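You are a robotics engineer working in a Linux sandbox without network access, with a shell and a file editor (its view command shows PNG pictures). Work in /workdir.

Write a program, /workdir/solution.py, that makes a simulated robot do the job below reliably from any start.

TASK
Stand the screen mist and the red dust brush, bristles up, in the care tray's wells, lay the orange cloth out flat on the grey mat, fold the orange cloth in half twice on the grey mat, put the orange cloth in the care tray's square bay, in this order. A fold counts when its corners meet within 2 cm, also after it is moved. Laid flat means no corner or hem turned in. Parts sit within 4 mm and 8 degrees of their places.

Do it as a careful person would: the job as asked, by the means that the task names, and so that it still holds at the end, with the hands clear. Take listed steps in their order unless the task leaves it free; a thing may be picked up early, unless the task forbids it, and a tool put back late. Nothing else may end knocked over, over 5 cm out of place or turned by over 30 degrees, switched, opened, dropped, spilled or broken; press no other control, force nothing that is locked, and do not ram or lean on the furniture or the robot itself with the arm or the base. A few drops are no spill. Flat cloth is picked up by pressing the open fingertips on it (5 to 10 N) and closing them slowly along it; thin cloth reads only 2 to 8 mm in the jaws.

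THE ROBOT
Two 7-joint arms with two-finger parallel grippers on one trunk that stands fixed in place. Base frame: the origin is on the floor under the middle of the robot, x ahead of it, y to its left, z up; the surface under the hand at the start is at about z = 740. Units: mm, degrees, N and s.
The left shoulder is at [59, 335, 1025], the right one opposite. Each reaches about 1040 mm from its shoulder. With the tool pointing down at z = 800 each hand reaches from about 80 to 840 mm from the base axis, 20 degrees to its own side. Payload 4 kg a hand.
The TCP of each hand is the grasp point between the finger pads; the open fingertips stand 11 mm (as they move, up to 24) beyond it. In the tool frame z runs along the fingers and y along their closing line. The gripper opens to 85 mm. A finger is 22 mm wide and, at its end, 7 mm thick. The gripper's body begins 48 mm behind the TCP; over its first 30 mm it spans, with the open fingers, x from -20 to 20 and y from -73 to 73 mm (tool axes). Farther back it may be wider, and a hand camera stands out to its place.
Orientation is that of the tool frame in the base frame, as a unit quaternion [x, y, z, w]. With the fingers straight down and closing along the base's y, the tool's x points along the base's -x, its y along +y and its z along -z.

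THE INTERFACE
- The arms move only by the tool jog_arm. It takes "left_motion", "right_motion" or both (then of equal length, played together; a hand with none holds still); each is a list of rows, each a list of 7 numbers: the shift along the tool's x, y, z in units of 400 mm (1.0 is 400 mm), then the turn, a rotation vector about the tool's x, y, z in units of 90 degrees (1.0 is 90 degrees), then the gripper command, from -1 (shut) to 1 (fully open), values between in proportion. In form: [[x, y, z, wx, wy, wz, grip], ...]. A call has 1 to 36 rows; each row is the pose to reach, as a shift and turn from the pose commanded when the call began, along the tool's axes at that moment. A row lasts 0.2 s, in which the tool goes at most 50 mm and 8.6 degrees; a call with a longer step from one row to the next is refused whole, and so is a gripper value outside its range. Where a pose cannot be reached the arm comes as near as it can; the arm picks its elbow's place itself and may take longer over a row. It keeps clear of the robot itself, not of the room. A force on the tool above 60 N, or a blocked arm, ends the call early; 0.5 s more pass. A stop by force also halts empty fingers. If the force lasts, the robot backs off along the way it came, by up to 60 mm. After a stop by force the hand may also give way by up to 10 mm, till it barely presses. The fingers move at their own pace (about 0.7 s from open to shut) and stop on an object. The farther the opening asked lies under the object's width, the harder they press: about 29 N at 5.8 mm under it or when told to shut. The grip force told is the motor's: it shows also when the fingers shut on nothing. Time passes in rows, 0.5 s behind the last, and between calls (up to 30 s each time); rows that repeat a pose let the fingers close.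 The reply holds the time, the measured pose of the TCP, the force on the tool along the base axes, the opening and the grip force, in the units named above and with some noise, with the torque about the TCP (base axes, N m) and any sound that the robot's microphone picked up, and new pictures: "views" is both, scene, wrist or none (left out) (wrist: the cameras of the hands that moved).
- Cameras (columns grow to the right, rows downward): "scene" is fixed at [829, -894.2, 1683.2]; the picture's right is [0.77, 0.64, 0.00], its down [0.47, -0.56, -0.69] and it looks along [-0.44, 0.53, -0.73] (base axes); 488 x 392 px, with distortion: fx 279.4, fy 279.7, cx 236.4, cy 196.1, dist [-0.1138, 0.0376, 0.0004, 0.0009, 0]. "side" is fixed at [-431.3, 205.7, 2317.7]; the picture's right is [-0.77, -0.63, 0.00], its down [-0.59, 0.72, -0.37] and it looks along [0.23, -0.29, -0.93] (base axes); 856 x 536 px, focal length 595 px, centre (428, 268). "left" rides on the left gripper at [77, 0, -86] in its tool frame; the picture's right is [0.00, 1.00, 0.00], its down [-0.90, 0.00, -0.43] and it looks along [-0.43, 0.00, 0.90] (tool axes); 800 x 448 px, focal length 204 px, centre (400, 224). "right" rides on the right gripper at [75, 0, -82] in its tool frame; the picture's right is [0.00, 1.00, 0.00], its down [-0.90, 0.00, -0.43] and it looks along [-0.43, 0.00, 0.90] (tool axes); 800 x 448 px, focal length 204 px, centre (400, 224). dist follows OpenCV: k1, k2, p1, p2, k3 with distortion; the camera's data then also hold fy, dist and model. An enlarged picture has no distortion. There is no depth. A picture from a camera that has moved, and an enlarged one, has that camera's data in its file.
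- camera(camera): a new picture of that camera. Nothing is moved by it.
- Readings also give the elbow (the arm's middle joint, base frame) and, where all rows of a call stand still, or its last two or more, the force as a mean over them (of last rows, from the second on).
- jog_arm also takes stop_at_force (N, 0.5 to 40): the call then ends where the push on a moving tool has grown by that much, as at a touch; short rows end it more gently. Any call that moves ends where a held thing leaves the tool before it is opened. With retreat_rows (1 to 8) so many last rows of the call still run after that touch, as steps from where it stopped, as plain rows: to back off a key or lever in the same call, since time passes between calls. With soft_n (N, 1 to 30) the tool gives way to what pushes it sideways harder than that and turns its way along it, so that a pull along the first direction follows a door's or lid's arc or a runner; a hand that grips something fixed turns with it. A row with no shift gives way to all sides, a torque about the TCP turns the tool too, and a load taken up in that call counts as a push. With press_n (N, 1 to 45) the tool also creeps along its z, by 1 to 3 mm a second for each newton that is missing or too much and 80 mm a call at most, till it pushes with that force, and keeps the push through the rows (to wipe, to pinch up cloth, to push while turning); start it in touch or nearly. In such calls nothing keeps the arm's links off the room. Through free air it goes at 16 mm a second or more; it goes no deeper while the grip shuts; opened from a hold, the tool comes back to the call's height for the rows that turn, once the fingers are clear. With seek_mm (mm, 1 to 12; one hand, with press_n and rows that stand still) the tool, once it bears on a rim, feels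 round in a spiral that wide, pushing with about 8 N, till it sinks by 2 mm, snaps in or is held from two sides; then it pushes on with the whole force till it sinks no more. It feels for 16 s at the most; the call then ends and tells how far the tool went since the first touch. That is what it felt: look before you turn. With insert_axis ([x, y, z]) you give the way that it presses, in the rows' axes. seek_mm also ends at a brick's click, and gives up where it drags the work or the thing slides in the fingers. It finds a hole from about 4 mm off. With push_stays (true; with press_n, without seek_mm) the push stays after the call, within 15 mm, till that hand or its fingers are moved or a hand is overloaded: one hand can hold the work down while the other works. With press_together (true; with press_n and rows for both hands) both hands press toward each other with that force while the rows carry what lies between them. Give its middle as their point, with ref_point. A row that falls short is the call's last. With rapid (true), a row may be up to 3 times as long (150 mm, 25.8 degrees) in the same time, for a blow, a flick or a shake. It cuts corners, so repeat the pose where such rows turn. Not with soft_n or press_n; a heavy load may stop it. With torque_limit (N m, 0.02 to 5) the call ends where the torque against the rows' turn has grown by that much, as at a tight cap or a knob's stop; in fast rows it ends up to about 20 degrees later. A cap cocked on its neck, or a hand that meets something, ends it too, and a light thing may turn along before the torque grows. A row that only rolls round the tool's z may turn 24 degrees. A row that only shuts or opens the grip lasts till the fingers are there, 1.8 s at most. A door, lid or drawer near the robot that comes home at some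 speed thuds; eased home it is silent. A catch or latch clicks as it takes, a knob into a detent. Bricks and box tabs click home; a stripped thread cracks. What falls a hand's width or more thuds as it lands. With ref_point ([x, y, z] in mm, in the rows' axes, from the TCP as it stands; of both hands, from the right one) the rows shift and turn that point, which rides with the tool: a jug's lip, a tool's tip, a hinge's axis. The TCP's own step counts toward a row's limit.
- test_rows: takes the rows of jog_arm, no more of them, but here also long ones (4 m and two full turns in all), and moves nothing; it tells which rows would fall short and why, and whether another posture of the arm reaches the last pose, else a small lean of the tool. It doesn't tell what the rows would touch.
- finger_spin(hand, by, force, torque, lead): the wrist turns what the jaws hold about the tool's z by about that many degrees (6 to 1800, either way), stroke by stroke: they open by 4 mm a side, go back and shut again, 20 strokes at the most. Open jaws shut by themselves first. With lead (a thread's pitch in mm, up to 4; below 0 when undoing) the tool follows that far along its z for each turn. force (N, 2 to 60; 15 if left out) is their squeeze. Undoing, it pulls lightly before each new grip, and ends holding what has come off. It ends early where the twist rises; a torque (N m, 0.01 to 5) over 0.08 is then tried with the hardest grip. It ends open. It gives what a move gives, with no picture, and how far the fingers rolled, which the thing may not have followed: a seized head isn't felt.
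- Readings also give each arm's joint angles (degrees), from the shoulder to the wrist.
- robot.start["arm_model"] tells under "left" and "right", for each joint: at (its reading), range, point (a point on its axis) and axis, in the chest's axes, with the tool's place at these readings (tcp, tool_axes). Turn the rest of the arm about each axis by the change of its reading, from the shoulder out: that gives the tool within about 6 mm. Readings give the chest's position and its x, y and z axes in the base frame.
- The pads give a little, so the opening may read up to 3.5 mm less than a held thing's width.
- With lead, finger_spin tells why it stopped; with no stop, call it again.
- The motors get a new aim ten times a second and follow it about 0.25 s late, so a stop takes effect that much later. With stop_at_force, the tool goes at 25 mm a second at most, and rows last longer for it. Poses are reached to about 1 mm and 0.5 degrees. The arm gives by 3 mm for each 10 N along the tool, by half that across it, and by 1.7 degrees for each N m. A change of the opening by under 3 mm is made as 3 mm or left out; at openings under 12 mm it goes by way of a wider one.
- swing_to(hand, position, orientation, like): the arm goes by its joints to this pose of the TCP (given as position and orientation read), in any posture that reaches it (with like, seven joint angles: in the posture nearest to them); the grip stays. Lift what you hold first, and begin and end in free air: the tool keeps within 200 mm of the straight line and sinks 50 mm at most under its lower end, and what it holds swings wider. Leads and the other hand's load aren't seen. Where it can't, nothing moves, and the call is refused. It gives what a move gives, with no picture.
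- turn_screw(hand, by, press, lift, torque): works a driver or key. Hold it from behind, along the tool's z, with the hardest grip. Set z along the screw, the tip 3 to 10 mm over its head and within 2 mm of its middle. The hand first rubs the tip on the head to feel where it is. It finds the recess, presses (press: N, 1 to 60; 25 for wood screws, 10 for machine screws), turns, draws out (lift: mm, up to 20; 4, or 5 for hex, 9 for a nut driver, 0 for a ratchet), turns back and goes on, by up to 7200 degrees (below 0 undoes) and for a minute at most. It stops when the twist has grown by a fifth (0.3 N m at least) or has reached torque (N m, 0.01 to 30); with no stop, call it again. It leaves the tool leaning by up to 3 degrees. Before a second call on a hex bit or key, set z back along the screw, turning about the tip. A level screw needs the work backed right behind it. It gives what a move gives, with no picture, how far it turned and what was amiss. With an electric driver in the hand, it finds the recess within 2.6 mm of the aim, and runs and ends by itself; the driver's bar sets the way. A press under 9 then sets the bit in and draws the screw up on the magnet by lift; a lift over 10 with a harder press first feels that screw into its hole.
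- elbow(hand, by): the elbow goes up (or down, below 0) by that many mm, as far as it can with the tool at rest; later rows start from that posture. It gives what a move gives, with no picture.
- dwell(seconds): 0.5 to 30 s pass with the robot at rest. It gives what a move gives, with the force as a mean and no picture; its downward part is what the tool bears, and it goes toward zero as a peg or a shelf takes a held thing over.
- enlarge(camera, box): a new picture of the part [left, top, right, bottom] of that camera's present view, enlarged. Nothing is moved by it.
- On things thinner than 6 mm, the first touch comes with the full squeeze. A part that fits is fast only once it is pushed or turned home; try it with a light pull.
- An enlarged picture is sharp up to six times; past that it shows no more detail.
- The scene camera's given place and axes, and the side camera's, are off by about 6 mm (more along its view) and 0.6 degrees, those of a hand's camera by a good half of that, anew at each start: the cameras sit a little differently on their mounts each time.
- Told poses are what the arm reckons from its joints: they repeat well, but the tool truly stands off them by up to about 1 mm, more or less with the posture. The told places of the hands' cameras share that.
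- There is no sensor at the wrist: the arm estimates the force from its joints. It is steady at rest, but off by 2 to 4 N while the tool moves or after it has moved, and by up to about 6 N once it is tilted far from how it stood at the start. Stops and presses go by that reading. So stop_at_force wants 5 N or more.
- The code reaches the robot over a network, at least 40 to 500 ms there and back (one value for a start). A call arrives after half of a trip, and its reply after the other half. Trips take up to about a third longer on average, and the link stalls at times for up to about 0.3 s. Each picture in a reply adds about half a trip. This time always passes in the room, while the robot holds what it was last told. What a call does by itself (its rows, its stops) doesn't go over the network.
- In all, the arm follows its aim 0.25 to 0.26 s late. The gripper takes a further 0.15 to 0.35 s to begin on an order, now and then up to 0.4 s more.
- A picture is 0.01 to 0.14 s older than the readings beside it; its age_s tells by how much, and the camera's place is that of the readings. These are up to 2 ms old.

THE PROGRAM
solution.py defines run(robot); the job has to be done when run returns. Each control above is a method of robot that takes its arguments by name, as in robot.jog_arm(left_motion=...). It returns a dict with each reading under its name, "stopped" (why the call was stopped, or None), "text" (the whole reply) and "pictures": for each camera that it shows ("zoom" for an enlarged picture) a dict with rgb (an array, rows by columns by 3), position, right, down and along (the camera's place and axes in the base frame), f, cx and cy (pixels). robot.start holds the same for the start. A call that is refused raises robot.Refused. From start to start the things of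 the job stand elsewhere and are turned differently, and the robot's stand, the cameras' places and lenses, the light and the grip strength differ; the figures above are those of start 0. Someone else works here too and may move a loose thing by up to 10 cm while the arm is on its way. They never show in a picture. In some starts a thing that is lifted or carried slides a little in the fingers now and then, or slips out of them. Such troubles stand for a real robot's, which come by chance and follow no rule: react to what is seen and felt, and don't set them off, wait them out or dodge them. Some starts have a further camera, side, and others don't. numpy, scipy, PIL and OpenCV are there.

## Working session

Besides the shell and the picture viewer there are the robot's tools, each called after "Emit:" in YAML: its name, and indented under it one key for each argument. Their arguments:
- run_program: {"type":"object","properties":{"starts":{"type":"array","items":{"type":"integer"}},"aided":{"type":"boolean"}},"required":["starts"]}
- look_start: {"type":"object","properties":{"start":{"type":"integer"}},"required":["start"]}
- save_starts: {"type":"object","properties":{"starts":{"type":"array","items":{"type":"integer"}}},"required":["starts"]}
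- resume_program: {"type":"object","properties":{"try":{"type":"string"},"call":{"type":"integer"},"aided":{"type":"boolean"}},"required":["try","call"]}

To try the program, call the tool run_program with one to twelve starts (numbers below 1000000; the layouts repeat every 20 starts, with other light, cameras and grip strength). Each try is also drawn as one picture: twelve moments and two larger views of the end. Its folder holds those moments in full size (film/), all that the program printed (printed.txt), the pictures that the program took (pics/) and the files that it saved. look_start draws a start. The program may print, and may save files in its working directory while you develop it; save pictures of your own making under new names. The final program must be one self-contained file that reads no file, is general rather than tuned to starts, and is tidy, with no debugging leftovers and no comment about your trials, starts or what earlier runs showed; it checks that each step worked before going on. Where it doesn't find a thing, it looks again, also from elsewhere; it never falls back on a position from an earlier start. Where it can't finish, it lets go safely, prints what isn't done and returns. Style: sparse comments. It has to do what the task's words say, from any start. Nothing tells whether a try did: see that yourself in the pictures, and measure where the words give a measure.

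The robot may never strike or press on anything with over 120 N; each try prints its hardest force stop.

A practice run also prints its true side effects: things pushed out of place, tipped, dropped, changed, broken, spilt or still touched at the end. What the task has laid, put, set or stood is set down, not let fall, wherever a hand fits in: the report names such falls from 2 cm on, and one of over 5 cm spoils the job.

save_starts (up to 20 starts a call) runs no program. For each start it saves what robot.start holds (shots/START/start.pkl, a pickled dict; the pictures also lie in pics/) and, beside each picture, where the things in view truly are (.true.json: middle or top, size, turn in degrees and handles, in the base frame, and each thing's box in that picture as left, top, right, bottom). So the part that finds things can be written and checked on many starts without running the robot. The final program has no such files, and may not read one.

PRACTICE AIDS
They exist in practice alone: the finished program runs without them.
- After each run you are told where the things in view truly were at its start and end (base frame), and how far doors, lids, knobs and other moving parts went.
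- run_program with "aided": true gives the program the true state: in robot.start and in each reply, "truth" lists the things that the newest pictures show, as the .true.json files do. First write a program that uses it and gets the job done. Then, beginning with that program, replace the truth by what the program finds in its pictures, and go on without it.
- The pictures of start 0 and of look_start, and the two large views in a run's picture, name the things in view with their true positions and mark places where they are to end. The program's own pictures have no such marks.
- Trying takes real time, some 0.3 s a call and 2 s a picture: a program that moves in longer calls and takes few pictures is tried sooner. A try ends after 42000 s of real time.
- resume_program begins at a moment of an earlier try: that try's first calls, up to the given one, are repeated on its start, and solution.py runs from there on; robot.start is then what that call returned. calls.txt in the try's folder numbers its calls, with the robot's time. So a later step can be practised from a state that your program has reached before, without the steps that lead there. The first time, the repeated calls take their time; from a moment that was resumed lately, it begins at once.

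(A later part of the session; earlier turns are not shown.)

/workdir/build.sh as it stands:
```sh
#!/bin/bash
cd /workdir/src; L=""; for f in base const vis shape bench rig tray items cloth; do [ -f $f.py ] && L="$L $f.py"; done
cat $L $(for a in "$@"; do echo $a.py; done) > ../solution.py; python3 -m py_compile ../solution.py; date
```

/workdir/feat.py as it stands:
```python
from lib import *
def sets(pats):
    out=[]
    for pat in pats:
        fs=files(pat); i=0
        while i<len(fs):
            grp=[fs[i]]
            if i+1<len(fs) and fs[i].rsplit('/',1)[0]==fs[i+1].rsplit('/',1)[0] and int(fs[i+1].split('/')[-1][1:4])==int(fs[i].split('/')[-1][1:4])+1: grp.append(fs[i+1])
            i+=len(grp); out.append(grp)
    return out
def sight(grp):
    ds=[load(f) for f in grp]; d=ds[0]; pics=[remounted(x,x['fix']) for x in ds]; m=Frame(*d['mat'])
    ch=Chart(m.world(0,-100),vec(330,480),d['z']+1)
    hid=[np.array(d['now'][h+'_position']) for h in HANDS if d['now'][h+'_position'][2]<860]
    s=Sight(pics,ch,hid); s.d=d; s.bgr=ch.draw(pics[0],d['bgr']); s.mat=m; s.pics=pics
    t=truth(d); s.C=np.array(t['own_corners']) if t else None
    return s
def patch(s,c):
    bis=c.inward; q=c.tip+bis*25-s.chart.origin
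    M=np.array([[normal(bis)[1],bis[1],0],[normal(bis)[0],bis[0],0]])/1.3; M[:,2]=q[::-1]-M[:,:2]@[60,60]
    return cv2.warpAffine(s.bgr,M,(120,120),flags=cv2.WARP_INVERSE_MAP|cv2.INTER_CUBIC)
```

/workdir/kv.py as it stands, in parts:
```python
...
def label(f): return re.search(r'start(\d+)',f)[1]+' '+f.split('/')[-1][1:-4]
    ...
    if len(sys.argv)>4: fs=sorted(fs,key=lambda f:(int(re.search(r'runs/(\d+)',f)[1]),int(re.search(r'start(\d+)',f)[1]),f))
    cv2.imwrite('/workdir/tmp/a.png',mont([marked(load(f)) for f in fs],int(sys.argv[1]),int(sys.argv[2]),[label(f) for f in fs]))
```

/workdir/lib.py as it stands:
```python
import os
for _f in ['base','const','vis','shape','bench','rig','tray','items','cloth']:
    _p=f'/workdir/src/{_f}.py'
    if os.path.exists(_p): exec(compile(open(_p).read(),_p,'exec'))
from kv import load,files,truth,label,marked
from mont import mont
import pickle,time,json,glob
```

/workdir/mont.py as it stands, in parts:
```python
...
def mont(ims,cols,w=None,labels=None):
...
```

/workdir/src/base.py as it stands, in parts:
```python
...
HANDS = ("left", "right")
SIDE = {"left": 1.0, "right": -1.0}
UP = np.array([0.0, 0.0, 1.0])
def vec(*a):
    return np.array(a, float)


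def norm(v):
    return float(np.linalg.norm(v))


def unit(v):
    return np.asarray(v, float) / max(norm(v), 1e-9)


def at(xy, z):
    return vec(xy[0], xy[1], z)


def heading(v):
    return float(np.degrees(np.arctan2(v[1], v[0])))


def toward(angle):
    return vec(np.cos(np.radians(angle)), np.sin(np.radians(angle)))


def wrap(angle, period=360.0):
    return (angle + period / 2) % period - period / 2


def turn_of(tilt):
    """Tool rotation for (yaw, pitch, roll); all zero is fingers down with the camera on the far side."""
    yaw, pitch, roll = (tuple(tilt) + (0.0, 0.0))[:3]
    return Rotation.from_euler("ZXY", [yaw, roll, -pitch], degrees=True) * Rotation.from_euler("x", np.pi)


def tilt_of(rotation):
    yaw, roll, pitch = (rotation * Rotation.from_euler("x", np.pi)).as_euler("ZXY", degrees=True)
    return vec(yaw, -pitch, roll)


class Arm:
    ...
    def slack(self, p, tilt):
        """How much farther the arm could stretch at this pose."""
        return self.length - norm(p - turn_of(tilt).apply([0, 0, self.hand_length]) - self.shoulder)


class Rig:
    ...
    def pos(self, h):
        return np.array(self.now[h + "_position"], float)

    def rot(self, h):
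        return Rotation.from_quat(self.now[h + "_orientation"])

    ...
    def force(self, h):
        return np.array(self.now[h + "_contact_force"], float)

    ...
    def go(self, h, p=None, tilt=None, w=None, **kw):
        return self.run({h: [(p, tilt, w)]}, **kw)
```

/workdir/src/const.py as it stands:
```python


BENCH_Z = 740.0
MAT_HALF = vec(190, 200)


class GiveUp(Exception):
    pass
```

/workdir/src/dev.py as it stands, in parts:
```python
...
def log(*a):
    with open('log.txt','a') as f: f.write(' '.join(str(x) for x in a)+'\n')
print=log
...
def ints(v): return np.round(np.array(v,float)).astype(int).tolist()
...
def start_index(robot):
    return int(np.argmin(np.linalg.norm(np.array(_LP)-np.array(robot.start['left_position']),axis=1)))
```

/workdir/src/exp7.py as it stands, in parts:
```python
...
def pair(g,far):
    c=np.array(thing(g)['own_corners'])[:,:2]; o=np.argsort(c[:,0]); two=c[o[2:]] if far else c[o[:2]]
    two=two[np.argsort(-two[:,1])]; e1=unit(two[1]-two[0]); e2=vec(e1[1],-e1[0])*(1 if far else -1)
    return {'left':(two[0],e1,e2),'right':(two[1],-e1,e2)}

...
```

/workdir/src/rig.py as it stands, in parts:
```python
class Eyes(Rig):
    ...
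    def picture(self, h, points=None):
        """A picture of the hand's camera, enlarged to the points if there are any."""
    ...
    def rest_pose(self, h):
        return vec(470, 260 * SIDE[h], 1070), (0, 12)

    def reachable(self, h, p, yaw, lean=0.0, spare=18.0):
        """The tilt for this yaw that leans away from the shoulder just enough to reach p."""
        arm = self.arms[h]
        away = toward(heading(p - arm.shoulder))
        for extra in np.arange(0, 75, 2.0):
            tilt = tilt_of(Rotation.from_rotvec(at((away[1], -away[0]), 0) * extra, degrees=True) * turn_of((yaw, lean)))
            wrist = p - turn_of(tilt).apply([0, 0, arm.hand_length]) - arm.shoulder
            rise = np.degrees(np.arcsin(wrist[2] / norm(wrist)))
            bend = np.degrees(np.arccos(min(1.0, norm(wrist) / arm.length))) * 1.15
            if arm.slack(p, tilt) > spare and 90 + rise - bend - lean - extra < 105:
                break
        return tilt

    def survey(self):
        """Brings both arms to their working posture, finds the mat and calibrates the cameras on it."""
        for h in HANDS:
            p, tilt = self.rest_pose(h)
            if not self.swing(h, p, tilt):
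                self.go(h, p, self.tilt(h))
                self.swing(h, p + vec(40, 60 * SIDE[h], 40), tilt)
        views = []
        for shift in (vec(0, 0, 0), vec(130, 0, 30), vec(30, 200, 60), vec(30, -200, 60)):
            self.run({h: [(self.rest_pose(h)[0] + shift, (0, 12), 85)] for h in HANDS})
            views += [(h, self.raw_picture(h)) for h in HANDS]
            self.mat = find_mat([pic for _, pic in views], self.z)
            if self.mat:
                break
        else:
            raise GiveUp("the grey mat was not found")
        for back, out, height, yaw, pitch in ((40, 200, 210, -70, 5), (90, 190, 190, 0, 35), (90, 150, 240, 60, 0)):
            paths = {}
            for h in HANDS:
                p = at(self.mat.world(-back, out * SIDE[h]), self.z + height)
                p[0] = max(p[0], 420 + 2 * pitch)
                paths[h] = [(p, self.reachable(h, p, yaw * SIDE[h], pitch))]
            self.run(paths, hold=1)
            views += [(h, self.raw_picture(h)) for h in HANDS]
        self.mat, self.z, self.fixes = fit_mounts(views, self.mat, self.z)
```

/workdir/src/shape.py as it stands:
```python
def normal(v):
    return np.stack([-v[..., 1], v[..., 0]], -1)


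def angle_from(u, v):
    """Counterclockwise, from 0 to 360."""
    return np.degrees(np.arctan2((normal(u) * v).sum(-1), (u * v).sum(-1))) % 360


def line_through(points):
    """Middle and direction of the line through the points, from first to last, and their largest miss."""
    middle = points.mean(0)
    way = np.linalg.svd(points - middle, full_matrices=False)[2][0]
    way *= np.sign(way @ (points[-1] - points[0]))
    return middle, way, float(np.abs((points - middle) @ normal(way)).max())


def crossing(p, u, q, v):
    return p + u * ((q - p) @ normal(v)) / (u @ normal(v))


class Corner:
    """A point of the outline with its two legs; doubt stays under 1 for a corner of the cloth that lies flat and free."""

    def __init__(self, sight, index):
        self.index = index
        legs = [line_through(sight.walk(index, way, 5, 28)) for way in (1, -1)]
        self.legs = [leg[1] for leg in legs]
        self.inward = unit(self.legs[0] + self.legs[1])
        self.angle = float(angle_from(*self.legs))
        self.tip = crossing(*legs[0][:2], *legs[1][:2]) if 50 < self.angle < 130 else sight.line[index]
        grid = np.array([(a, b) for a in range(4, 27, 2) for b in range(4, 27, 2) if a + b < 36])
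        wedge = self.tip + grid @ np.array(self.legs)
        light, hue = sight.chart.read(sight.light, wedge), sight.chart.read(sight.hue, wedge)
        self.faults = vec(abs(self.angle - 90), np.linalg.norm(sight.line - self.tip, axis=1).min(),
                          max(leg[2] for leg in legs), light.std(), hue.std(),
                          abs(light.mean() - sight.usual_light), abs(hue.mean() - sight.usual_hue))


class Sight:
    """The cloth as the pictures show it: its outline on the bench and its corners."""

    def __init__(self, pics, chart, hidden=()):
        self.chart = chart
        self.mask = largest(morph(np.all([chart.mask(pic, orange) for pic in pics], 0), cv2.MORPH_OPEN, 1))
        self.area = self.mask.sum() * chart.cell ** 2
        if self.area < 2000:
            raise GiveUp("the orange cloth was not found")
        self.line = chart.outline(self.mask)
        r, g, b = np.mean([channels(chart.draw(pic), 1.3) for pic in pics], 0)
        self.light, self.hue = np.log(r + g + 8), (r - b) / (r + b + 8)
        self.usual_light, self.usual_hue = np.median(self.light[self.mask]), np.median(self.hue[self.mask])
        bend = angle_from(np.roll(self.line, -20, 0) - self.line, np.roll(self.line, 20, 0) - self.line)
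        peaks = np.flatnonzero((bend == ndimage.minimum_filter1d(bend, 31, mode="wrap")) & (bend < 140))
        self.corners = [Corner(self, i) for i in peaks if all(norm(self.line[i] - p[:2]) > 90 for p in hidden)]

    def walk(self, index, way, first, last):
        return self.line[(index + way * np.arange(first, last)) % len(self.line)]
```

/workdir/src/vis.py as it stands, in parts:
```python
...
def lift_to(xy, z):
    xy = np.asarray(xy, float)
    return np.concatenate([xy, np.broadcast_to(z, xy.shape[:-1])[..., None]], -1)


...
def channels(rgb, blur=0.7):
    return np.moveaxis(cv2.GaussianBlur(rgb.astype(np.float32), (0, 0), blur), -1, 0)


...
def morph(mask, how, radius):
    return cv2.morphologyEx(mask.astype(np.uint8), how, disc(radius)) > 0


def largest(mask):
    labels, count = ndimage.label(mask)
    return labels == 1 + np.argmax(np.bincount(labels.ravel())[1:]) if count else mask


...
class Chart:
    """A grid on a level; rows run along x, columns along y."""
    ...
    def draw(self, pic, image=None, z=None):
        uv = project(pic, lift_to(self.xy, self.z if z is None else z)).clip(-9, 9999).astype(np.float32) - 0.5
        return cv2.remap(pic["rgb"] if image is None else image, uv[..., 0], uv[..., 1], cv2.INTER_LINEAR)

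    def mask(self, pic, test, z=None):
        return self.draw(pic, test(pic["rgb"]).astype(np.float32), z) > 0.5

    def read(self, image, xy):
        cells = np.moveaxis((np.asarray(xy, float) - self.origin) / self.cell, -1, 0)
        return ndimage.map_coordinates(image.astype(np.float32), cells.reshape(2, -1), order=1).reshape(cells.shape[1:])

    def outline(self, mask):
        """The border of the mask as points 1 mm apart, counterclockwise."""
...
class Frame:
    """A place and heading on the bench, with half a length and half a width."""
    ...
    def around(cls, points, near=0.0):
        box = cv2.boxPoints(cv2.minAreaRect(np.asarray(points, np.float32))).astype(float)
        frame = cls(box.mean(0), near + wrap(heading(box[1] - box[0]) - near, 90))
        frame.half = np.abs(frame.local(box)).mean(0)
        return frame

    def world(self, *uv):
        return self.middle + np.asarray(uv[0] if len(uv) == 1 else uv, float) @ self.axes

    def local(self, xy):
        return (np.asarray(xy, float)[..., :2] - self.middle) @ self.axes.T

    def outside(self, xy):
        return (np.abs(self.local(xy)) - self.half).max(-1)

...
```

```bash
cd /workdir && python3 - <<'E'
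s=open('src/shape.py').read()
a=s.index("        self.faults = vec("); b=s.index("class Sight")
s=s[:a]+'''        blunt = np.linalg.norm(sight.line - self.tip, axis=1).min()
        self.doubt = norm([(self.angle - 90) / 12, blunt / 8, max(leg[2] for leg in legs) / 4, light.std() / 0.09,
                           hue.std() / 0.04, (hue.mean() - sight.usual_hue) / 0.15])


'''+s[b:]
s=s.replace("self.usual_light, self.usual_hue = np.median(self.light[self.mask]), np.median(self.hue[self.mask])","self.usual_hue = np.median(self.hue[self.mask])")
open('src/shape.py','w').write(s)
from feat import *
ims=[];best=[]
for grp in sets(['008*/k*overview*','009*/k*overview*','010*/k*overview*']):
    s=sight(grp); r=[]
    for c in s.corners:
        dist=np.linalg.norm(s.C-at(c.tip,741),axis=1).min(); im=patch(s,c)
        if dist>9: cv2.rectangle(im,(0,0),(119,119),(0,0,255),3)
        ims.append((c.doubt,im,f'{c.doubt:.2f} {dist:.0f}')); r.append((round(c.doubt,2),int(dist)))
    best.append(min(r))
ims.sort(key=lambda x:x[0]); ims=ims[:90]; print(best)
cv2.imwrite('tmp/a.png',mont([x[1] for x in ims],15,None,[x[2] for x in ims]))
E
```

```text
[(0.78, 4), (0.41, 2), (0.43, 4), (0.77, 2), (0.25, 2), (0.32, 1), (0.43, 1), (0.53, 1), (1.11, 1), (0.54, 2), (0.58, 0), (0.47, 2), (0.35, 1), (0.64, 2), (0.31, 2), (0.3, 2), (0.3, 2), (0.95, 62), (1.18, 4), (0.44, 0), (0.31, 1), (0.65, 3), (0.4, 1), (0.39, 2), (0.55, 3), (0.68, 3), (0.78, 3), (0.35, 2), (0.78, 3), (0.43, 4), (0.67, 15), (0.79, 1), (4.71, 34), (3.61, 9), (1.78, 47), (0.46, 1), (0.34, 1), (0.79, 3), (0.83, 2), (0.44, 4), (0.43, 4), (0.35, 0), (0.47, 14), (1.14, 2), (0.27, 2), (0.56, 4)]
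```

View /workdir/tmp/a.png

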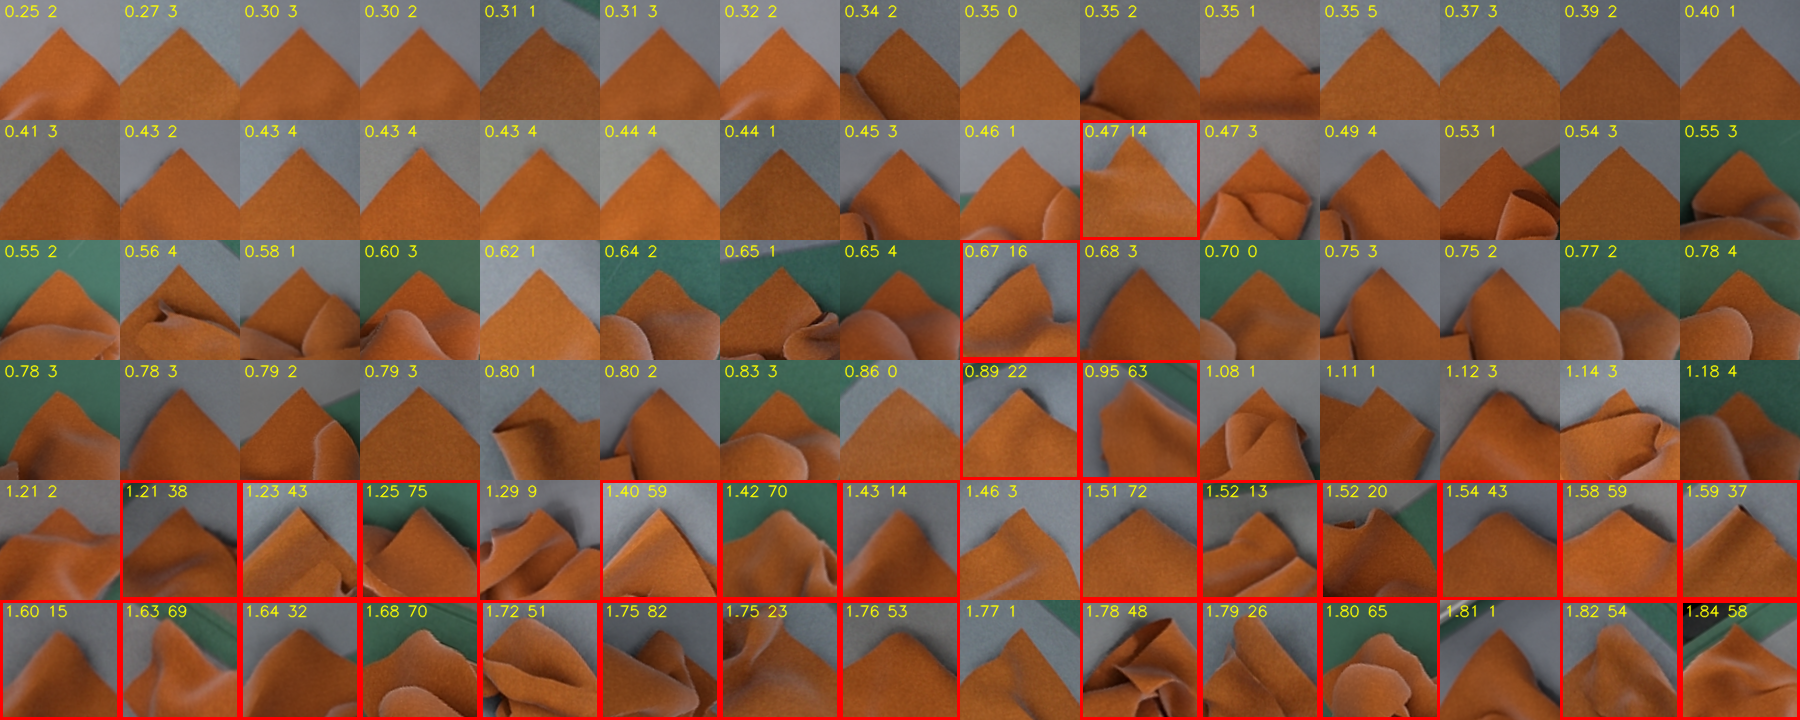

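```bash
cd /workdir && python3 - <<'E'
s=open('src/shape.py').read()
a=s.index("class Corner:")
s=s[:a]+'''class Corner:
    """A point of the outline with its two legs; doubt stays under 1 for a corner of the cloth that lies flat and free."""

    def __init__(self, sight, index):
        legs = [line_through(sight.walk(index, way, 5, 28)) for way in (1, -1)]
        self.legs = [leg[1] for leg in legs]
        self.inward = unit(self.legs[0] + self.legs[1])
        angle = float(angle_from(*self.legs))
        self.tip = crossing(*legs[0][:2], *legs[1][:2]) if 50 < angle < 130 else sight.line[index]
        grid = np.array([(a, b) for a in range(4, 27, 2) for b in range(4, 27, 2) if a + b < 36])
        blunt = np.linalg.norm(sight.line - self.tip, axis=1).min()
        self.doubt = norm([(angle - 90) / 12, blunt / 8, max(leg[2] for leg in legs) / 4,
                           sight.roughness(self.tip + grid @ np.array(self.legs))])
        self.hems = [sight.hem(index, way) for way in (1, -1)]

    def leg_to(self, xy):
        """Which leg points toward xy, and by how many degrees it misses."""
        off = [abs(wrap(heading(xy[:2] - self.tip) - heading(leg))) for leg in self.legs]
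        return int(np.argmin(off)), min(off)


class Sight:
    """The cloth as the pictures show it: its outline on the bench and its corners."""

    def __init__(self, pics, chart, hidden=()):
        self.chart = chart
        self.mask = largest(morph(np.all([chart.mask(pic, orange) for pic in pics], 0), cv2.MORPH_OPEN, 1))
        self.area = self.mask.sum() * chart.cell ** 2
        if self.area < 2000:
            raise GiveUp("the orange cloth was not found")
        self.line = chart.outline(self.mask)
        self.shades = []
        for pic in pics:
            r, g, b = channels(chart.draw(pic), 1.3)
            hue = (r - b) / (r + b + 8)
            self.shades.append((np.log(r + g + 8), hue - np.median(hue[self.mask])))
        bend = angle_from(np.roll(self.line, -20, 0) - self.line, np.roll(self.line, 20, 0) - self.line)
        peaks = np.flatnonzero((bend == ndimage.minimum_filter1d(bend, 31, mode="wrap")) & (bend < 155))
        corners = [Corner(self, i) for i in peaks if all(norm(self.line[i] - p[:2]) > 90 for p in hidden)]
        self.corners = sorted(corners, key=lambda corner: corner.doubt)
        self.free = [corner for corner in self.corners if corner.doubt < 1.15]

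    def walk(self, index, way, first, last):
        return self.line[(index + way * np.arange(first, last)) % len(self.line)]

    def roughness(self, points):
        """How unevenly the cloth is shaded at the points, in the best of the pictures."""
        seen = [[self.chart.read(image, points) for image in shade] for shade in self.shades]
        return min(norm([light.std() / 0.09, hue.std() / 0.04, hue.mean() / 0.15]) for light, hue in seen)

    def hem(self, index, way):
        """The outline from the index on, up to its first kink."""
        line = self.walk(index, way, 0, 340)
        steps = line[14:] - line[:-14]
        kinks = np.flatnonzero(np.abs(wrap(angle_from(steps[4:-18], steps[22:]))) > 24)
        return line[:kinks[0] + 26] if len(kinks) else line

    def pairs(self):
        """Free corners a side's length apart that face each other, the one on the robot's left first."""
        found = [(a, b) for a in self.free for b in self.free
                 if a.tip[1] > b.tip[1] and 235 < norm(a.tip - b.tip) < 335
                 and max(a.leg_to(b.tip)[1], b.leg_to(a.tip)[1]) < 25
                 and a.leg_to(b.tip)[0] != b.leg_to(a.tip)[0]]
        return sorted(found, key=lambda pair: pair[0].tip[0] + pair[1].tip[0])
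'''
open('src/shape.py','w').write(s)
from feat import *
ims=[];labs=[]
G=sets(['008*/k*overview*'])
for grp in G:
    s=sight(grp); im=s.bgr.copy()
    px=lambda p:tuple(int(v) for v in (p-s.chart.origin)[::-1])
    for c in s.free:
        cv2.circle(im,px(c.tip),5,(0,255,0),1)
        for hm in c.hems: cv2.circle(im,px(hm[-1]),4,(255,0,0),-1); cv2.polylines(im,[np.array([px(p) for p in hm])],False,(255,255,255),1)
    for a,b in s.pairs(): cv2.line(im,px(a.tip),px(b.tip),(0,0,255),2)
    if int(grp[0].split('/')[-1][1:4])>20: ims.append(np.ascontiguousarray(im[110:520,280:760][::-1,::-1])); labs.append(label(grp[0]))
cv2.imwrite('tmp/a.png',mont(ims[:30],6,300,labs))
E
```

```text
(no output)
```

View /workdir/tmp/a.png

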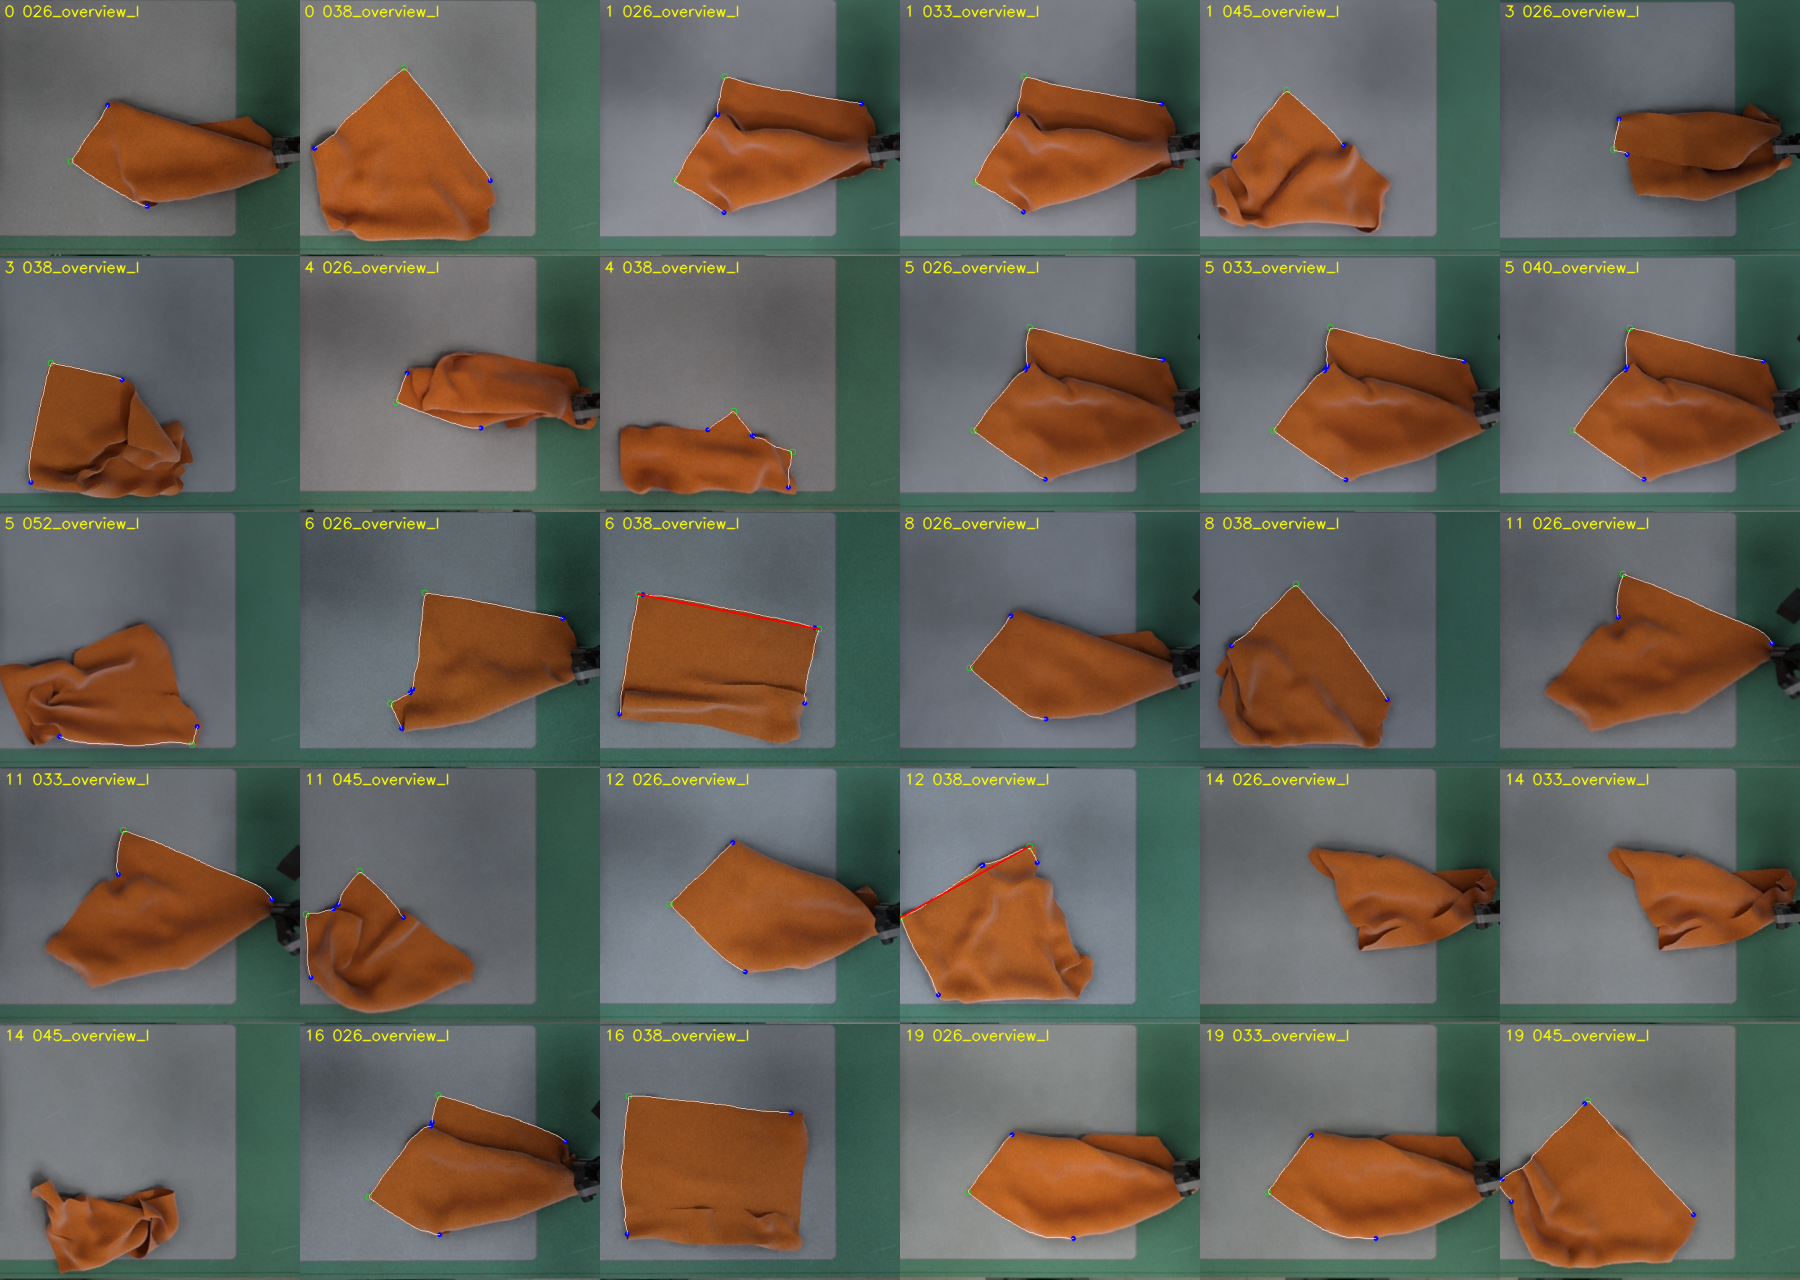

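```bash
cd /workdir && cat > src/cloth.py <<'E'


class Slipped(Exception):
    pass


def tip_length(opening):
    """How far the fingertips stand beyond the TCP."""
    return np.sqrt(57 ** 2 - (opening / 2 - 6) ** 2) - 33


def to_tip(tilt, opening=0.0):
    """From the TCP to the lowest edge of the fingertips."""
    x, _, z = turn_of(tilt).as_matrix().T
    return z * tip_length(opening) - x * 11 * np.clip(x[2] * 10, -1, 1)


class Pinch:
    """The fingers start span apart along out; the outer one does its share of gathering the cloth."""

    def __init__(self, middle, out, span, share=0.5):
        self.start, self.out, self.span, self.share = np.array(middle[:2], float), unit(out), span, share
        self.end = self.middle(0)

    @classmethod
    def at_hem(cls, outer, inward, span):
        """The outer fingertip stands on outer, and the inner one stays where it is."""
        return cls(outer + unit(inward) * (span / 2 + 3.5), -inward, span, 1.0)

    @classmethod
    def along_leg(cls, corner, leg, span):
        return cls.at_hem(corner.tip + corner.legs[leg] * OVERLAP + corner.legs[1 - leg] * 9, corner.legs[leg], span)

    @classmethod
    def at_corner(cls, corner, span):
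        return [cls.at_hem(corner.tip + corner.inward * (OVERLAP + 4), corner.inward, span),
                cls.along_leg(corner, 0, span), cls.along_leg(corner, 1, span)]

    @classmethod
    def along_hem(cls, corner, leg, reach, span):
        hem = corner.hems[leg]
        reach = int(min(len(hem) - 1, max(reach, span + 12)))
        way = unit(hem[reach] - hem[max(reach - int(span), 0)])
        return cls.at_hem(hem[reach] - way * (span + 7) + normal(way) * (10 - 20 * leg), way, span)

    def middle(self, opening):
        return self.start - self.out * (self.span - opening) * (self.share - 0.5)

    def footprint(self):
        return self.start + np.linspace(-0.55, 0.4, 20)[:, None] * self.span * self.out


class Hands(Eyes):
    """Pinches, carries and lets go of cloth."""

    def __init__(self, robot):
        super().__init__(robot)
        self.grips = {}

    def pinch_tilt(self, h, pinch):
        """Both fingertips level, closing along the pinch and pitched as the reach needs; None if that is too far."""
        away = heading(pinch.start - self.arms[h].shoulder[:2])
        yaw = away + wrap(heading(pinch.out) + 90 - away, 180)
        if abs(yaw - away) > 55:
            yaw = wrap(yaw + 90 * SIDE[h]) - 90 * SIDE[h]
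        for pitch in np.arange(0, 37, 2.0):
            tips = (at(pinch.start, self.z + 50), at(pinch.end, self.z + 25))
            if all(self.arms[h].slack(tip - to_tip((yaw, pitch)), (yaw, pitch)) > 9 for tip in tips):
                return vec(yaw, pitch, 0)
        return None

    def best_pinch(self, h, sight, pinches):
        """The pinch on the smoothest cloth that the hand reaches well, or None."""
        tilts = [self.pinch_tilt(h, k) for k in pinches]
        costs = [(sight.roughness(k.footprint()) + tilt[1] / 15 + 0.15 * i, i)
                 for i, (k, tilt) in enumerate(zip(pinches, tilts)) if tilt is not None]
        return pinches[min(costs)[1]] if costs else None

    def pinch(self, pinches, clear=50, press=None):
        """Presses the open fingertips on the cloth and closes them along it; tells whether all hands hold it."""
        press = press or PRESS
        tilts = {h: self.pinch_tilt(h, k) for h, k in pinches.items()}

        def pose(h, height):
            k = pinches[h]
            return at(k.start, self.z + height) - to_tip(tilts[h], k.span), tilts[h], k.span

        def over(h):
            p = pose(h, max(clear, 90))[0]
            return p, self.reachable(h, p, *tilts[h][:2], spare=5), pinches[h].span

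        if not (self.run({h: [over(h), pose(h, 50)] for h in pinches})
                and self.run({h: [pose(h, 18), pose(h, 4)] for h in pinches}, step=25)):
            self.rise(pinches)
            return False
        self.run({h: [(None,)] for h in pinches}, hold=3, press_n=press)
        count = int(max(k.span for k in pinches.values()) / RATE)
        self.run({h: [(self.pos(h) + at(k.middle(w) - k.start, 0), None, w)
                      for w in np.linspace(k.span, 0, count + 1)[1:]] for h, k in pinches.items()},
                 hold=3, press_n=press)
        for h, k in pinches.items():
            self.grips[h] = (k, heading(k.out) - tilts[h][0])
        self.run({h: [(self.pos(h) + UP * 20,)] for h in pinches}, step=10, hold=1)
        if all(self.holds(h) for h in pinches):
            return True
        self.run({h: [(self.pos(h) - UP * (self.tip(h)[2] - self.z - 3),)] for h in pinches}, step=10)
        self.unpinch(pinches)
        return False

    def holds(self, h):
        return self.width(h) > 0.6

    def tip(self, h):
        return self.pos(h) + to_tip(self.tilt(h))

    def rise(self, hands, height=120):
        paths = {}
        for h in hands:
            p = at(self.pos(h), max(self.pos(h)[2], self.z + height))
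            paths[h] = [(p, self.lean_to_reach(h, p, self.tilt(h)))]
        self.run(paths)

    def tip_pose(self, h, u, v, height, yaw, pitch=0.0):
        """The pose that has the shut fingertips over this place of the mat."""
        tip = at(self.mat.world(u, v), self.z + height)
        tilt = self.reachable(h, tip + UP * 24, yaw, pitch)
        return tip - to_tip(tilt), tilt

    def carry(self, paths, step=40, hold=0):
        if not self.run(paths, step=step, hold=hold) or not all(self.holds(h) for h in paths):
            raise Slipped

    def outward(self, h):
        return at(toward(self.tilt(h)[0] + self.grips[h][1]), 0)

    def unpinch(self, hands, pull=0.0):
        """Presses the pleat down and draws it open again, as the pinch in reverse."""
        self.run({h: [(None,)] for h in hands}, hold=3, press_n=5)
        paths = {}
        for h in hands:
            k, out = self.grips[h][0], self.outward(h)
            paths[h] = [(self.pos(h) + out * w * (k.share - 0.5), None, w) for w in np.linspace(0, k.span + 5, 10)[1:]]
            paths[h] += [(paths[h][-1][0] + out * s,) for s in np.arange(6, pull + 1, 6)]
            del self.grips[h]
        self.run(paths, hold=1, press_n=5)
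        self.run({h: [(self.pos(h) + UP * 30,)] for h in hands}, step=15)

    def let_go(self, hands):
        """Opens the hands where they are, low over the bench, and lifts them off."""
        self.run({h: [(None, None, 50)] for h in hands}, hold=3)
        self.rise(hands)
        for h in hands:
            self.grips.pop(h, None)

    def recover(self):
        """After a slip, trails what still hangs from the hands onto the mat and lets go."""
        held = [h for h in self.grips if self.holds(h)]
        free = [h for h in HANDS if h not in held]
        if free:
            self.rise(free, 200)
            self.run({h: [(*self.rest_pose(h), 85)] for h in free})
        if held:
            paths = {}
            for h in held:
                u, v = self.mat.local(self.tip(h))
                drop = self.tip(h)[2] - self.z
                u = np.clip(u + np.sign(-u) * drop * 0.7, -120, 100) if len(held) > 1 else np.clip(u, -100, 60)
                v = np.clip(v + (len(held) == 1) * SIDE[h] * drop * 0.7, -220, 160)
                paths[h] = [self.tip_pose(h, u, v, 14, self.tilt(h)[0])]
            self.run(paths, step=32)
            self.let_go(held)
        self.grips = {}

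    def look(self):
        """Shows the cloth to the cameras of the hands that are free."""
        hands = [h for h in HANDS if h not in self.grips]
        paths = {}
        for h in hands:
            p = at(self.mat.world(-90, 165 * SIDE[h] - (25 if len(hands) > 1 else 105 * SIDE[h])), self.z + 320)
            low = at(self.pos(h), max(self.pos(h)[2], self.z + 130))
            paths[h] = [(low, self.lean_to_reach(h, low, self.tilt(h))), (p, self.reachable(h, p, self.mat.angle, 8), 85)]
        self.run(paths, hold=1)
        area = lift_to(Frame(self.mat.world(-15, -90), self.mat.angle, (225, 340)).corners(), self.z)
        chart = Chart(self.mat.world(0, -90), vec(300, 440), self.z + 1)
        return Sight([self.picture(h, area) for h in hands], chart, [self.tip(h) for h in self.grips])


class Cloth(Hands):

    def lay_away(self, hang):
        """Lifts the cloth between both hands and lays it down away from the robot, so that its near side trails."""
        across = self.tip("left")[:2] - self.tip("right")[:2]
        width, turn = norm(across), wrap(self.mat.angle + 90 - heading(across))
        shift = min(0.0, 125 - width / 2)
        yaws = {h: np.clip(wrap(self.tilt(h)[0] + turn), -60, 60) for h in HANDS}

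        def poses(*places):
            return {h: [self.tip_pose(h, u, shift + SIDE[h] * width / 2, z, yaws[h], 8) for u, z in places] for h in HANDS}

        lift = {h: [self.tip_pose(h, *self.mat.local(self.tip(h)), 170, self.tilt(h)[0])] for h in HANDS}
        high = poses((-90, hang + 50), (-160, hang + 45))
        self.carry({h: lift[h] + high[h] for h in HANDS}, hold=2)
        self.carry(poses((-130, hang), (85, 50), (125, 14)), step=32)

    def trail(self):
        """Hangs the cloth from the right hand and trails it across the mat."""
        lane, yaw = np.clip(600 - self.mat.middle[0], -100, -40), np.clip(self.tilt("right")[0], -45, 60)
        aside = at(self.mat.world(-120, 400), self.z + 360)
        lift = self.tip_pose("right", *self.mat.local(self.tip("right")), 200, self.tilt("right")[0])
        self.carry_right([lift] + [self.tip_pose("right", lane, v, z, yaw) for v, z in ((40, 420), (170, 410))], aside)
        self.carry({"right": [self.tip_pose("right", lane, v, z, yaw)
                              for v, z in ((120, 350), (-135, 80), (-205, 18), (-235, 9))]}, step=32)

    def carry_right(self, path, aside):
        self.run({"right": path, "left": [(aside, self.reachable("left", aside, 0))]}, step=40, hold=2)
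        if not self.holds("right"):
            raise Slipped

    def second_grip(self, sight, span):
        """While the right hand holds a corner: a pinch at a neighbouring corner (True), or else on a far hem."""
        held = self.tip("right")[:2]
        for corner in sight.free:
            if 170 < norm(corner.tip - held) < 300 and corner.leg_to(held)[1] < 24:
                pinch = self.best_pinch("left", sight, Pinch.at_corner(corner, span))
                if pinch:
                    return pinch, True
        for corner in sight.corners:
            if corner.doubt < 1.6 and norm(corner.tip - held) > 290:
                for leg in np.argsort([-len(hem) for hem in corner.hems]):
                    pinch = Pinch.along_hem(corner, leg, min(len(corner.hems[leg]) - 45, 105), span)
                    if self.pinch_tilt("left", pinch) is not None:
                        return pinch, False
        return None, False

    def open_up(self, sight, extra):
        """From one corner to two neighbouring ones that lie free."""
        for corner in sight.corners:
            span = 46 + extra if corner.doubt > 0.5 or min(map(len, corner.hems)) < 70 else SPAN + extra
            pinch = self.best_pinch("right", sight, Pinch.at_corner(corner, min(span, 80)))
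            if pinch:
                break
        else:
            raise GiveUp("the cloth lies out of reach")
        self.go("left", *self.rest_pose("left"))
        if not self.pinch({"right": pinch}):
            return False
        self.trail()
        misses = 0
        for _ in range(5):
            sight = self.look()
            pinch, neighbour = self.second_grip(sight, min(SPAN + 10 * misses, 80))
            if sight.pairs() or not pinch or misses > 2:
                break
            if not self.pinch({"left": pinch}):
                misses += 1
                continue
            self.lay_away(265 if neighbour else 245)
            if neighbour:
                break
            self.let_go(["left"])
        self.let_go(list(self.grips))
        return True

    def turn_out(self, sight, span):
        """Takes a free hem in both hands and lays the cloth out by it; None if there is no such hem."""
        options = [{h: Pinch.at_corner(c, span) for h, c in zip(HANDS, pair)} for pair in sight.pairs()]
        for corner in sight.free:
            for leg, hem in enumerate(corner.hems):
                if len(hem) > 215:
                    way = unit(hem[-12] - hem[-50])
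                    ends = [Pinch.at_corner(corner, span)[::2 - leg],
                            [Pinch.at_hem(hem[-22] + normal(way) * (4 - 8 * leg), normal(way) * (1 - 2 * leg), span)]]
                    options.append(dict(zip(HANDS, ends if corner.tip[1] > hem[-1][1] else ends[::-1])))
        for option in options:
            pinches = {h: self.best_pinch(h, sight, option[h]) for h in HANDS}
            if all(pinches.values()) and pinches["left"].end[1] - pinches["right"].end[1] > 130:
                if not self.pinch(pinches):
                    return False
                self.lay_away(265)
                self.let_go(HANDS)
                return True
        return None

    def lay_flat(self, sight, span):
        """Takes the near hem in both hands and lays the cloth flat toward the robot; None if that hem is not free."""
        for left, right in sight.pairs():
            pinches = {h: Pinch.along_leg(c, 1 - c.leg_to(other.tip)[0], span)
                       for h, c, other in (("left", left, right), ("right", right, left))}
            if all(k.out @ self.mat.axes[0] < -0.6 and self.pinch_tilt(h, k) is not None for h, k in pinches.items()):
                break
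        else:
            return None
        if not self.pinch(pinches):
            return False
        side = norm(left.tip - right.tip)
        width = norm(pinches["left"].end - pinches["right"].end)
        end = self.centre() - side / 2 + span + 8 + PULL
        yaws = {h: self.mat.angle + 90 * np.sign(self.tilt(h)[0]) for h in HANDS}

        def poses(*places):
            return {h: [self.tip_pose(h, u, SIDE[h] * width / 2, z, yaws[h]) for u, z in places] for h in HANDS}

        hang = side - span
        lift = {h: [(self.pos(h) + vec(25, 0, 90),)] for h in HANDS}
        high = poses((-20, hang + 50), (end + hang + 60, hang + 35))
        self.carry({h: lift[h] + high[h] for h in HANDS}, hold=2)
        self.carry(poses((end + hang + 30, hang - 5), (end + 40, 55), (end - 12, 34), (end - 4, 14), (end, 3)), step=28)
        self.unpinch(HANDS, PULL)
        return True

    def centre(self):
        """Where along the mat the cloth's middle is to lie: nearer to the robot on a far mat."""
        return float(np.clip(650 - self.mat.middle[0], -25, 0))

    def flat(self, sight):
        """The square that the cloth covers if it lies flat on the mat with nothing turned in, else None."""
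        square = Frame.around(sight.line, self.mat.angle)
        if len(sight.free) < 4 or self.mat.outside(sight.line).max() > 0:
            return None
        tips = np.array([corner.tip for corner in sight.free])
        gaps = [np.linalg.norm(tips - p, axis=1).min() for p in square.corners()]
        if square.half.min() > 120 and np.ptp(square.half) < 7 and max(gaps) < 16 and sight.area > 3.76 * square.half.prod():
            return square
        return None

    def spread(self):
        misses = 0
        for _ in range(ROUNDS):
            sight = self.look()
            square = self.flat(sight)
            if square:
                return square
            try:
                span = min(SPAN + 8 * misses, 82)
                done = self.lay_flat(sight, span)
                if done is None:
                    done = self.turn_out(sight, span)
                if done is None:
                    done = self.open_up(sight, 8 * misses)
                misses = 0 if done else misses + 1
            except Slipped:
                self.recover()
        raise GiveUp("the cloth does not lie flat")
E
cat >> src/const.py <<'E'


SPAN, OVERLAP, PRESS, RATE, PULL, ROUNDS = 60.0, 3.0, 8, 6, 18, 7
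E
python3 - <<'E'
s=open('src/rig.py').read()
a=s.index("    def reachable("); b=s.index("    def survey(")
s=s[:a]+'''    def lean_to_reach(self, h, p, tilt, spare=18.0):
        """The tilt, leaned away from the shoulder just enough to reach p without folding the wrist too far."""
        arm = self.arms[h]
        away = toward(heading(p - arm.shoulder))
        for extra in np.arange(0, 75, 2.0):
            turn = Rotation.from_rotvec(at((away[1], -away[0]), 0) * extra, degrees=True) * turn_of(tilt)
            fingers = turn.apply([0, 0, 1])
            wrist = p - fingers * arm.hand_length - arm.shoulder
            rise = np.degrees(np.arcsin(wrist[2] / norm(wrist)))
            bend = np.degrees(np.arccos(min(1.0, norm(wrist) / arm.length))) * 1.15
            lean = np.degrees(np.arctan2(fingers[:2] @ away, -fingers[2]))
            if arm.length - norm(wrist) > spare and rise - bend - lean < 15:
                break
        leaned = tilt_of(turn)
        leaned[0] = tilt[0] + wrap(leaned[0] - tilt[0])
        return leaned

    def reachable(self, h, p, yaw, pitch=0.0, spare=18.0):
        return self.lean_to_reach(h, p, (yaw, pitch, 0), spare)

'''+s[b:]
open('src/rig.py','w').write(s)
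E
cat > src/exp8.py <<'E'

def _wrap(cls,name,before=None):
    f=getattr(cls,name)
    def wrapped(self,*a,**k):
        if before: before(self,*a,**k)
        r=f(self,*a,**k); log('>>',name,r if isinstance(r,(bool,type(None))) else '')
        return r
    setattr(cls,name,wrapped)
def _pb(self,pinches,**k):
    for h,p in pinches.items(): log('   PINCH',h,'start',ints(p.start),'out',int(heading(p.out)),'span',p.span,'share',p.share,'tilt',self.pinch_tilt(h,p))
_wrap(Hands,'pinch',_pb)
for n in('lay_flat','turn_out','open_up','lay_away','trail'): _wrap(Cloth,n)
_wrap(Hands,'recover')

def close_up(g,hands=HANDS):
    for h in hands: g.picture(h)

def lay_ridge(g,hands,place,yaws,way,hang,length):
    """place(h,s) -> (u,v) at s along the drag"""
    def poses(*ps): return {h:[g.tip_pose(h,*place(h,s),z,yaws[h]) for s,z in ps] for h in hands}
    g.carry({h:[(g.pos(h)+UP*(hang-15),)] for h in hands},step=20)
    g.carry(poses((-length-35,hang+25)),step=25,hold=1)
    close_up(g,hands)
    g.carry(poses((-length-15,hang-5),(-35,30),(-10,10),(0,5)),step=20)
    close_up(g,hands)
    d=at(way,0)
    g.run({h:[(g.pos(h)+d*w/2,None,w) for w in(10,20,30,40,50)]+[(g.pos(h)+d*25,),(g.pos(h)+d*45+UP*18,),(g.pos(h)+d*55+UP*50,)] for h in hands},step=12)
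    for h in hands: del g.grips[h]

def run(robot):
    global SPAN,OVERLAP,PRESS,RATE
    g = Cloth(robot); k=start_index(robot)
    i={0:0,1:1,3:2,4:3,5:4,6:5,8:6,11:7,12:8,14:9,16:10,19:11}.get(k,0)
    SPAN=(56.,68.)[i%2]; OVERLAP=(2.,7.)[i//2%2]; PRESS=(7,10,10)[i%3]; RATE=(6,6,3.5)[i//4]
    log('VAR',SPAN,OVERLAP,PRESS,RATE)
    g.survey(); m=g.mat; z=g.z
    try: sq=g.spread()
    except GiveUp as e: log('GIVEUP',e); return
    log('FLAT',sq.middle,sq.angle,sq.half)
    for n in range(3):
        span=SPAN+6*n
        pk={h:Pinch(sq.world(0,SIDE[h]*(sq.half[1]-16)),sq.axes[0],span) for h in HANDS}
        if g.pinch(pk): break
        sq=Frame.around(g.look().line,m.angle)
    else: return
    close_up(g)
    w=norm(pk['left'].end-pk['right'].end); hang=sq.half[0]-span/2
    try:
        yaws={h:m.angle+90*np.sign(g.tilt(h)[0]) for h in HANDS}
        lay_ridge(g,HANDS,lambda h,s:(g.centre()-70-s,SIDE[h]*w/2),yaws,-m.axes[0],hang,hang)
        s=g.look(); st=Frame.around(s.line,m.angle); log('FOLD1',st.middle,st.angle,st.half)
        g.go('right',*g.rest_pose('right'))
        for n in range(3):
            span=SPAN+6*n
            pk=Pinch(st.world((0,15,-10)[i%3],0),st.axes[1],span)
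            if g.pinch({'left':pk}): break
            st=Frame.around(g.look().line,m.angle); g.go('right',*g.rest_pose('right'))
        else: return
        close_up(g,['left'])
        hang=st.half[1]-span/2; u=m.local(pk.end)[0]
        lay_ridge(g,['left'],lambda h,s:(u,70+s),{'left':m.angle},m.axes[1],hang,hang)
        s=g.look(); st=Frame.around(s.line,m.angle); log('FOLD2',st.middle,st.angle,st.half)
        g.go('right',*g.rest_pose('right'))
        pk=Pinch.at_hem(st.world(0,st.half[1]+(6,-6)[i%2]),-st.axes[1],(46,60)[i//2%2])
        if not g.pinch({'left':pk}): return
        close_up(g,['left'])
        hang=2*st.half[1]-pk.span
        lay_ridge(g,['left'],lambda h,s:(u+60,70+s),{'left':m.angle},m.axes[1],hang,hang)
        s=g.look()
    except Slipped:
        g.recover(); g.look()
E
python3 - <<'E'
s=open('/workdir/src/dev.py').read()
s=s.replace("""w{self.width(h)} F{ints(self.force(h))}\"""","""w{self.width(h)} F{ints(self.force(h))}\"
                if 'press_n' in kw and h+'_ft_torque' in self.now: s+=' T%.2f r%.1f'%(self.rot(h).inv().apply(self.now[h+'_ft_torque'])[0],self.tilt(h)[2])""")
open('/workdir/src/dev.py','w').write(s)
E
./build.sh dev exp8 guard; for c in flat kite half; do CLOTH=$c NH=8 python3 mock.py 1 14 19 3 2>&1 | uniq | cut -c1-150 | head -40; done
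```

```text
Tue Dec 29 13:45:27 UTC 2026
start 1
sim time 102
start 14
UNREACHABLE left [718.  96. 961.] [-0. -0. -0.] [ 20.  69.  23.   4. -23. 107. -19.] 4
UNREACHABLE left [ 718.   96. 1019.] [-0. -0. -0.] [ 22.  65.  77.   4. -76. 112. -18.] 19
sim time 106
start 19
sim time 107
start 3
sim time 101
start 1
sim time 970
start 14
sim time 1049
start 19
sim time 1033
start 3
sim time 960
start 1
sim time 224
start 14
sim time 235
start 19
sim time 236
start 3
sim time 224
```

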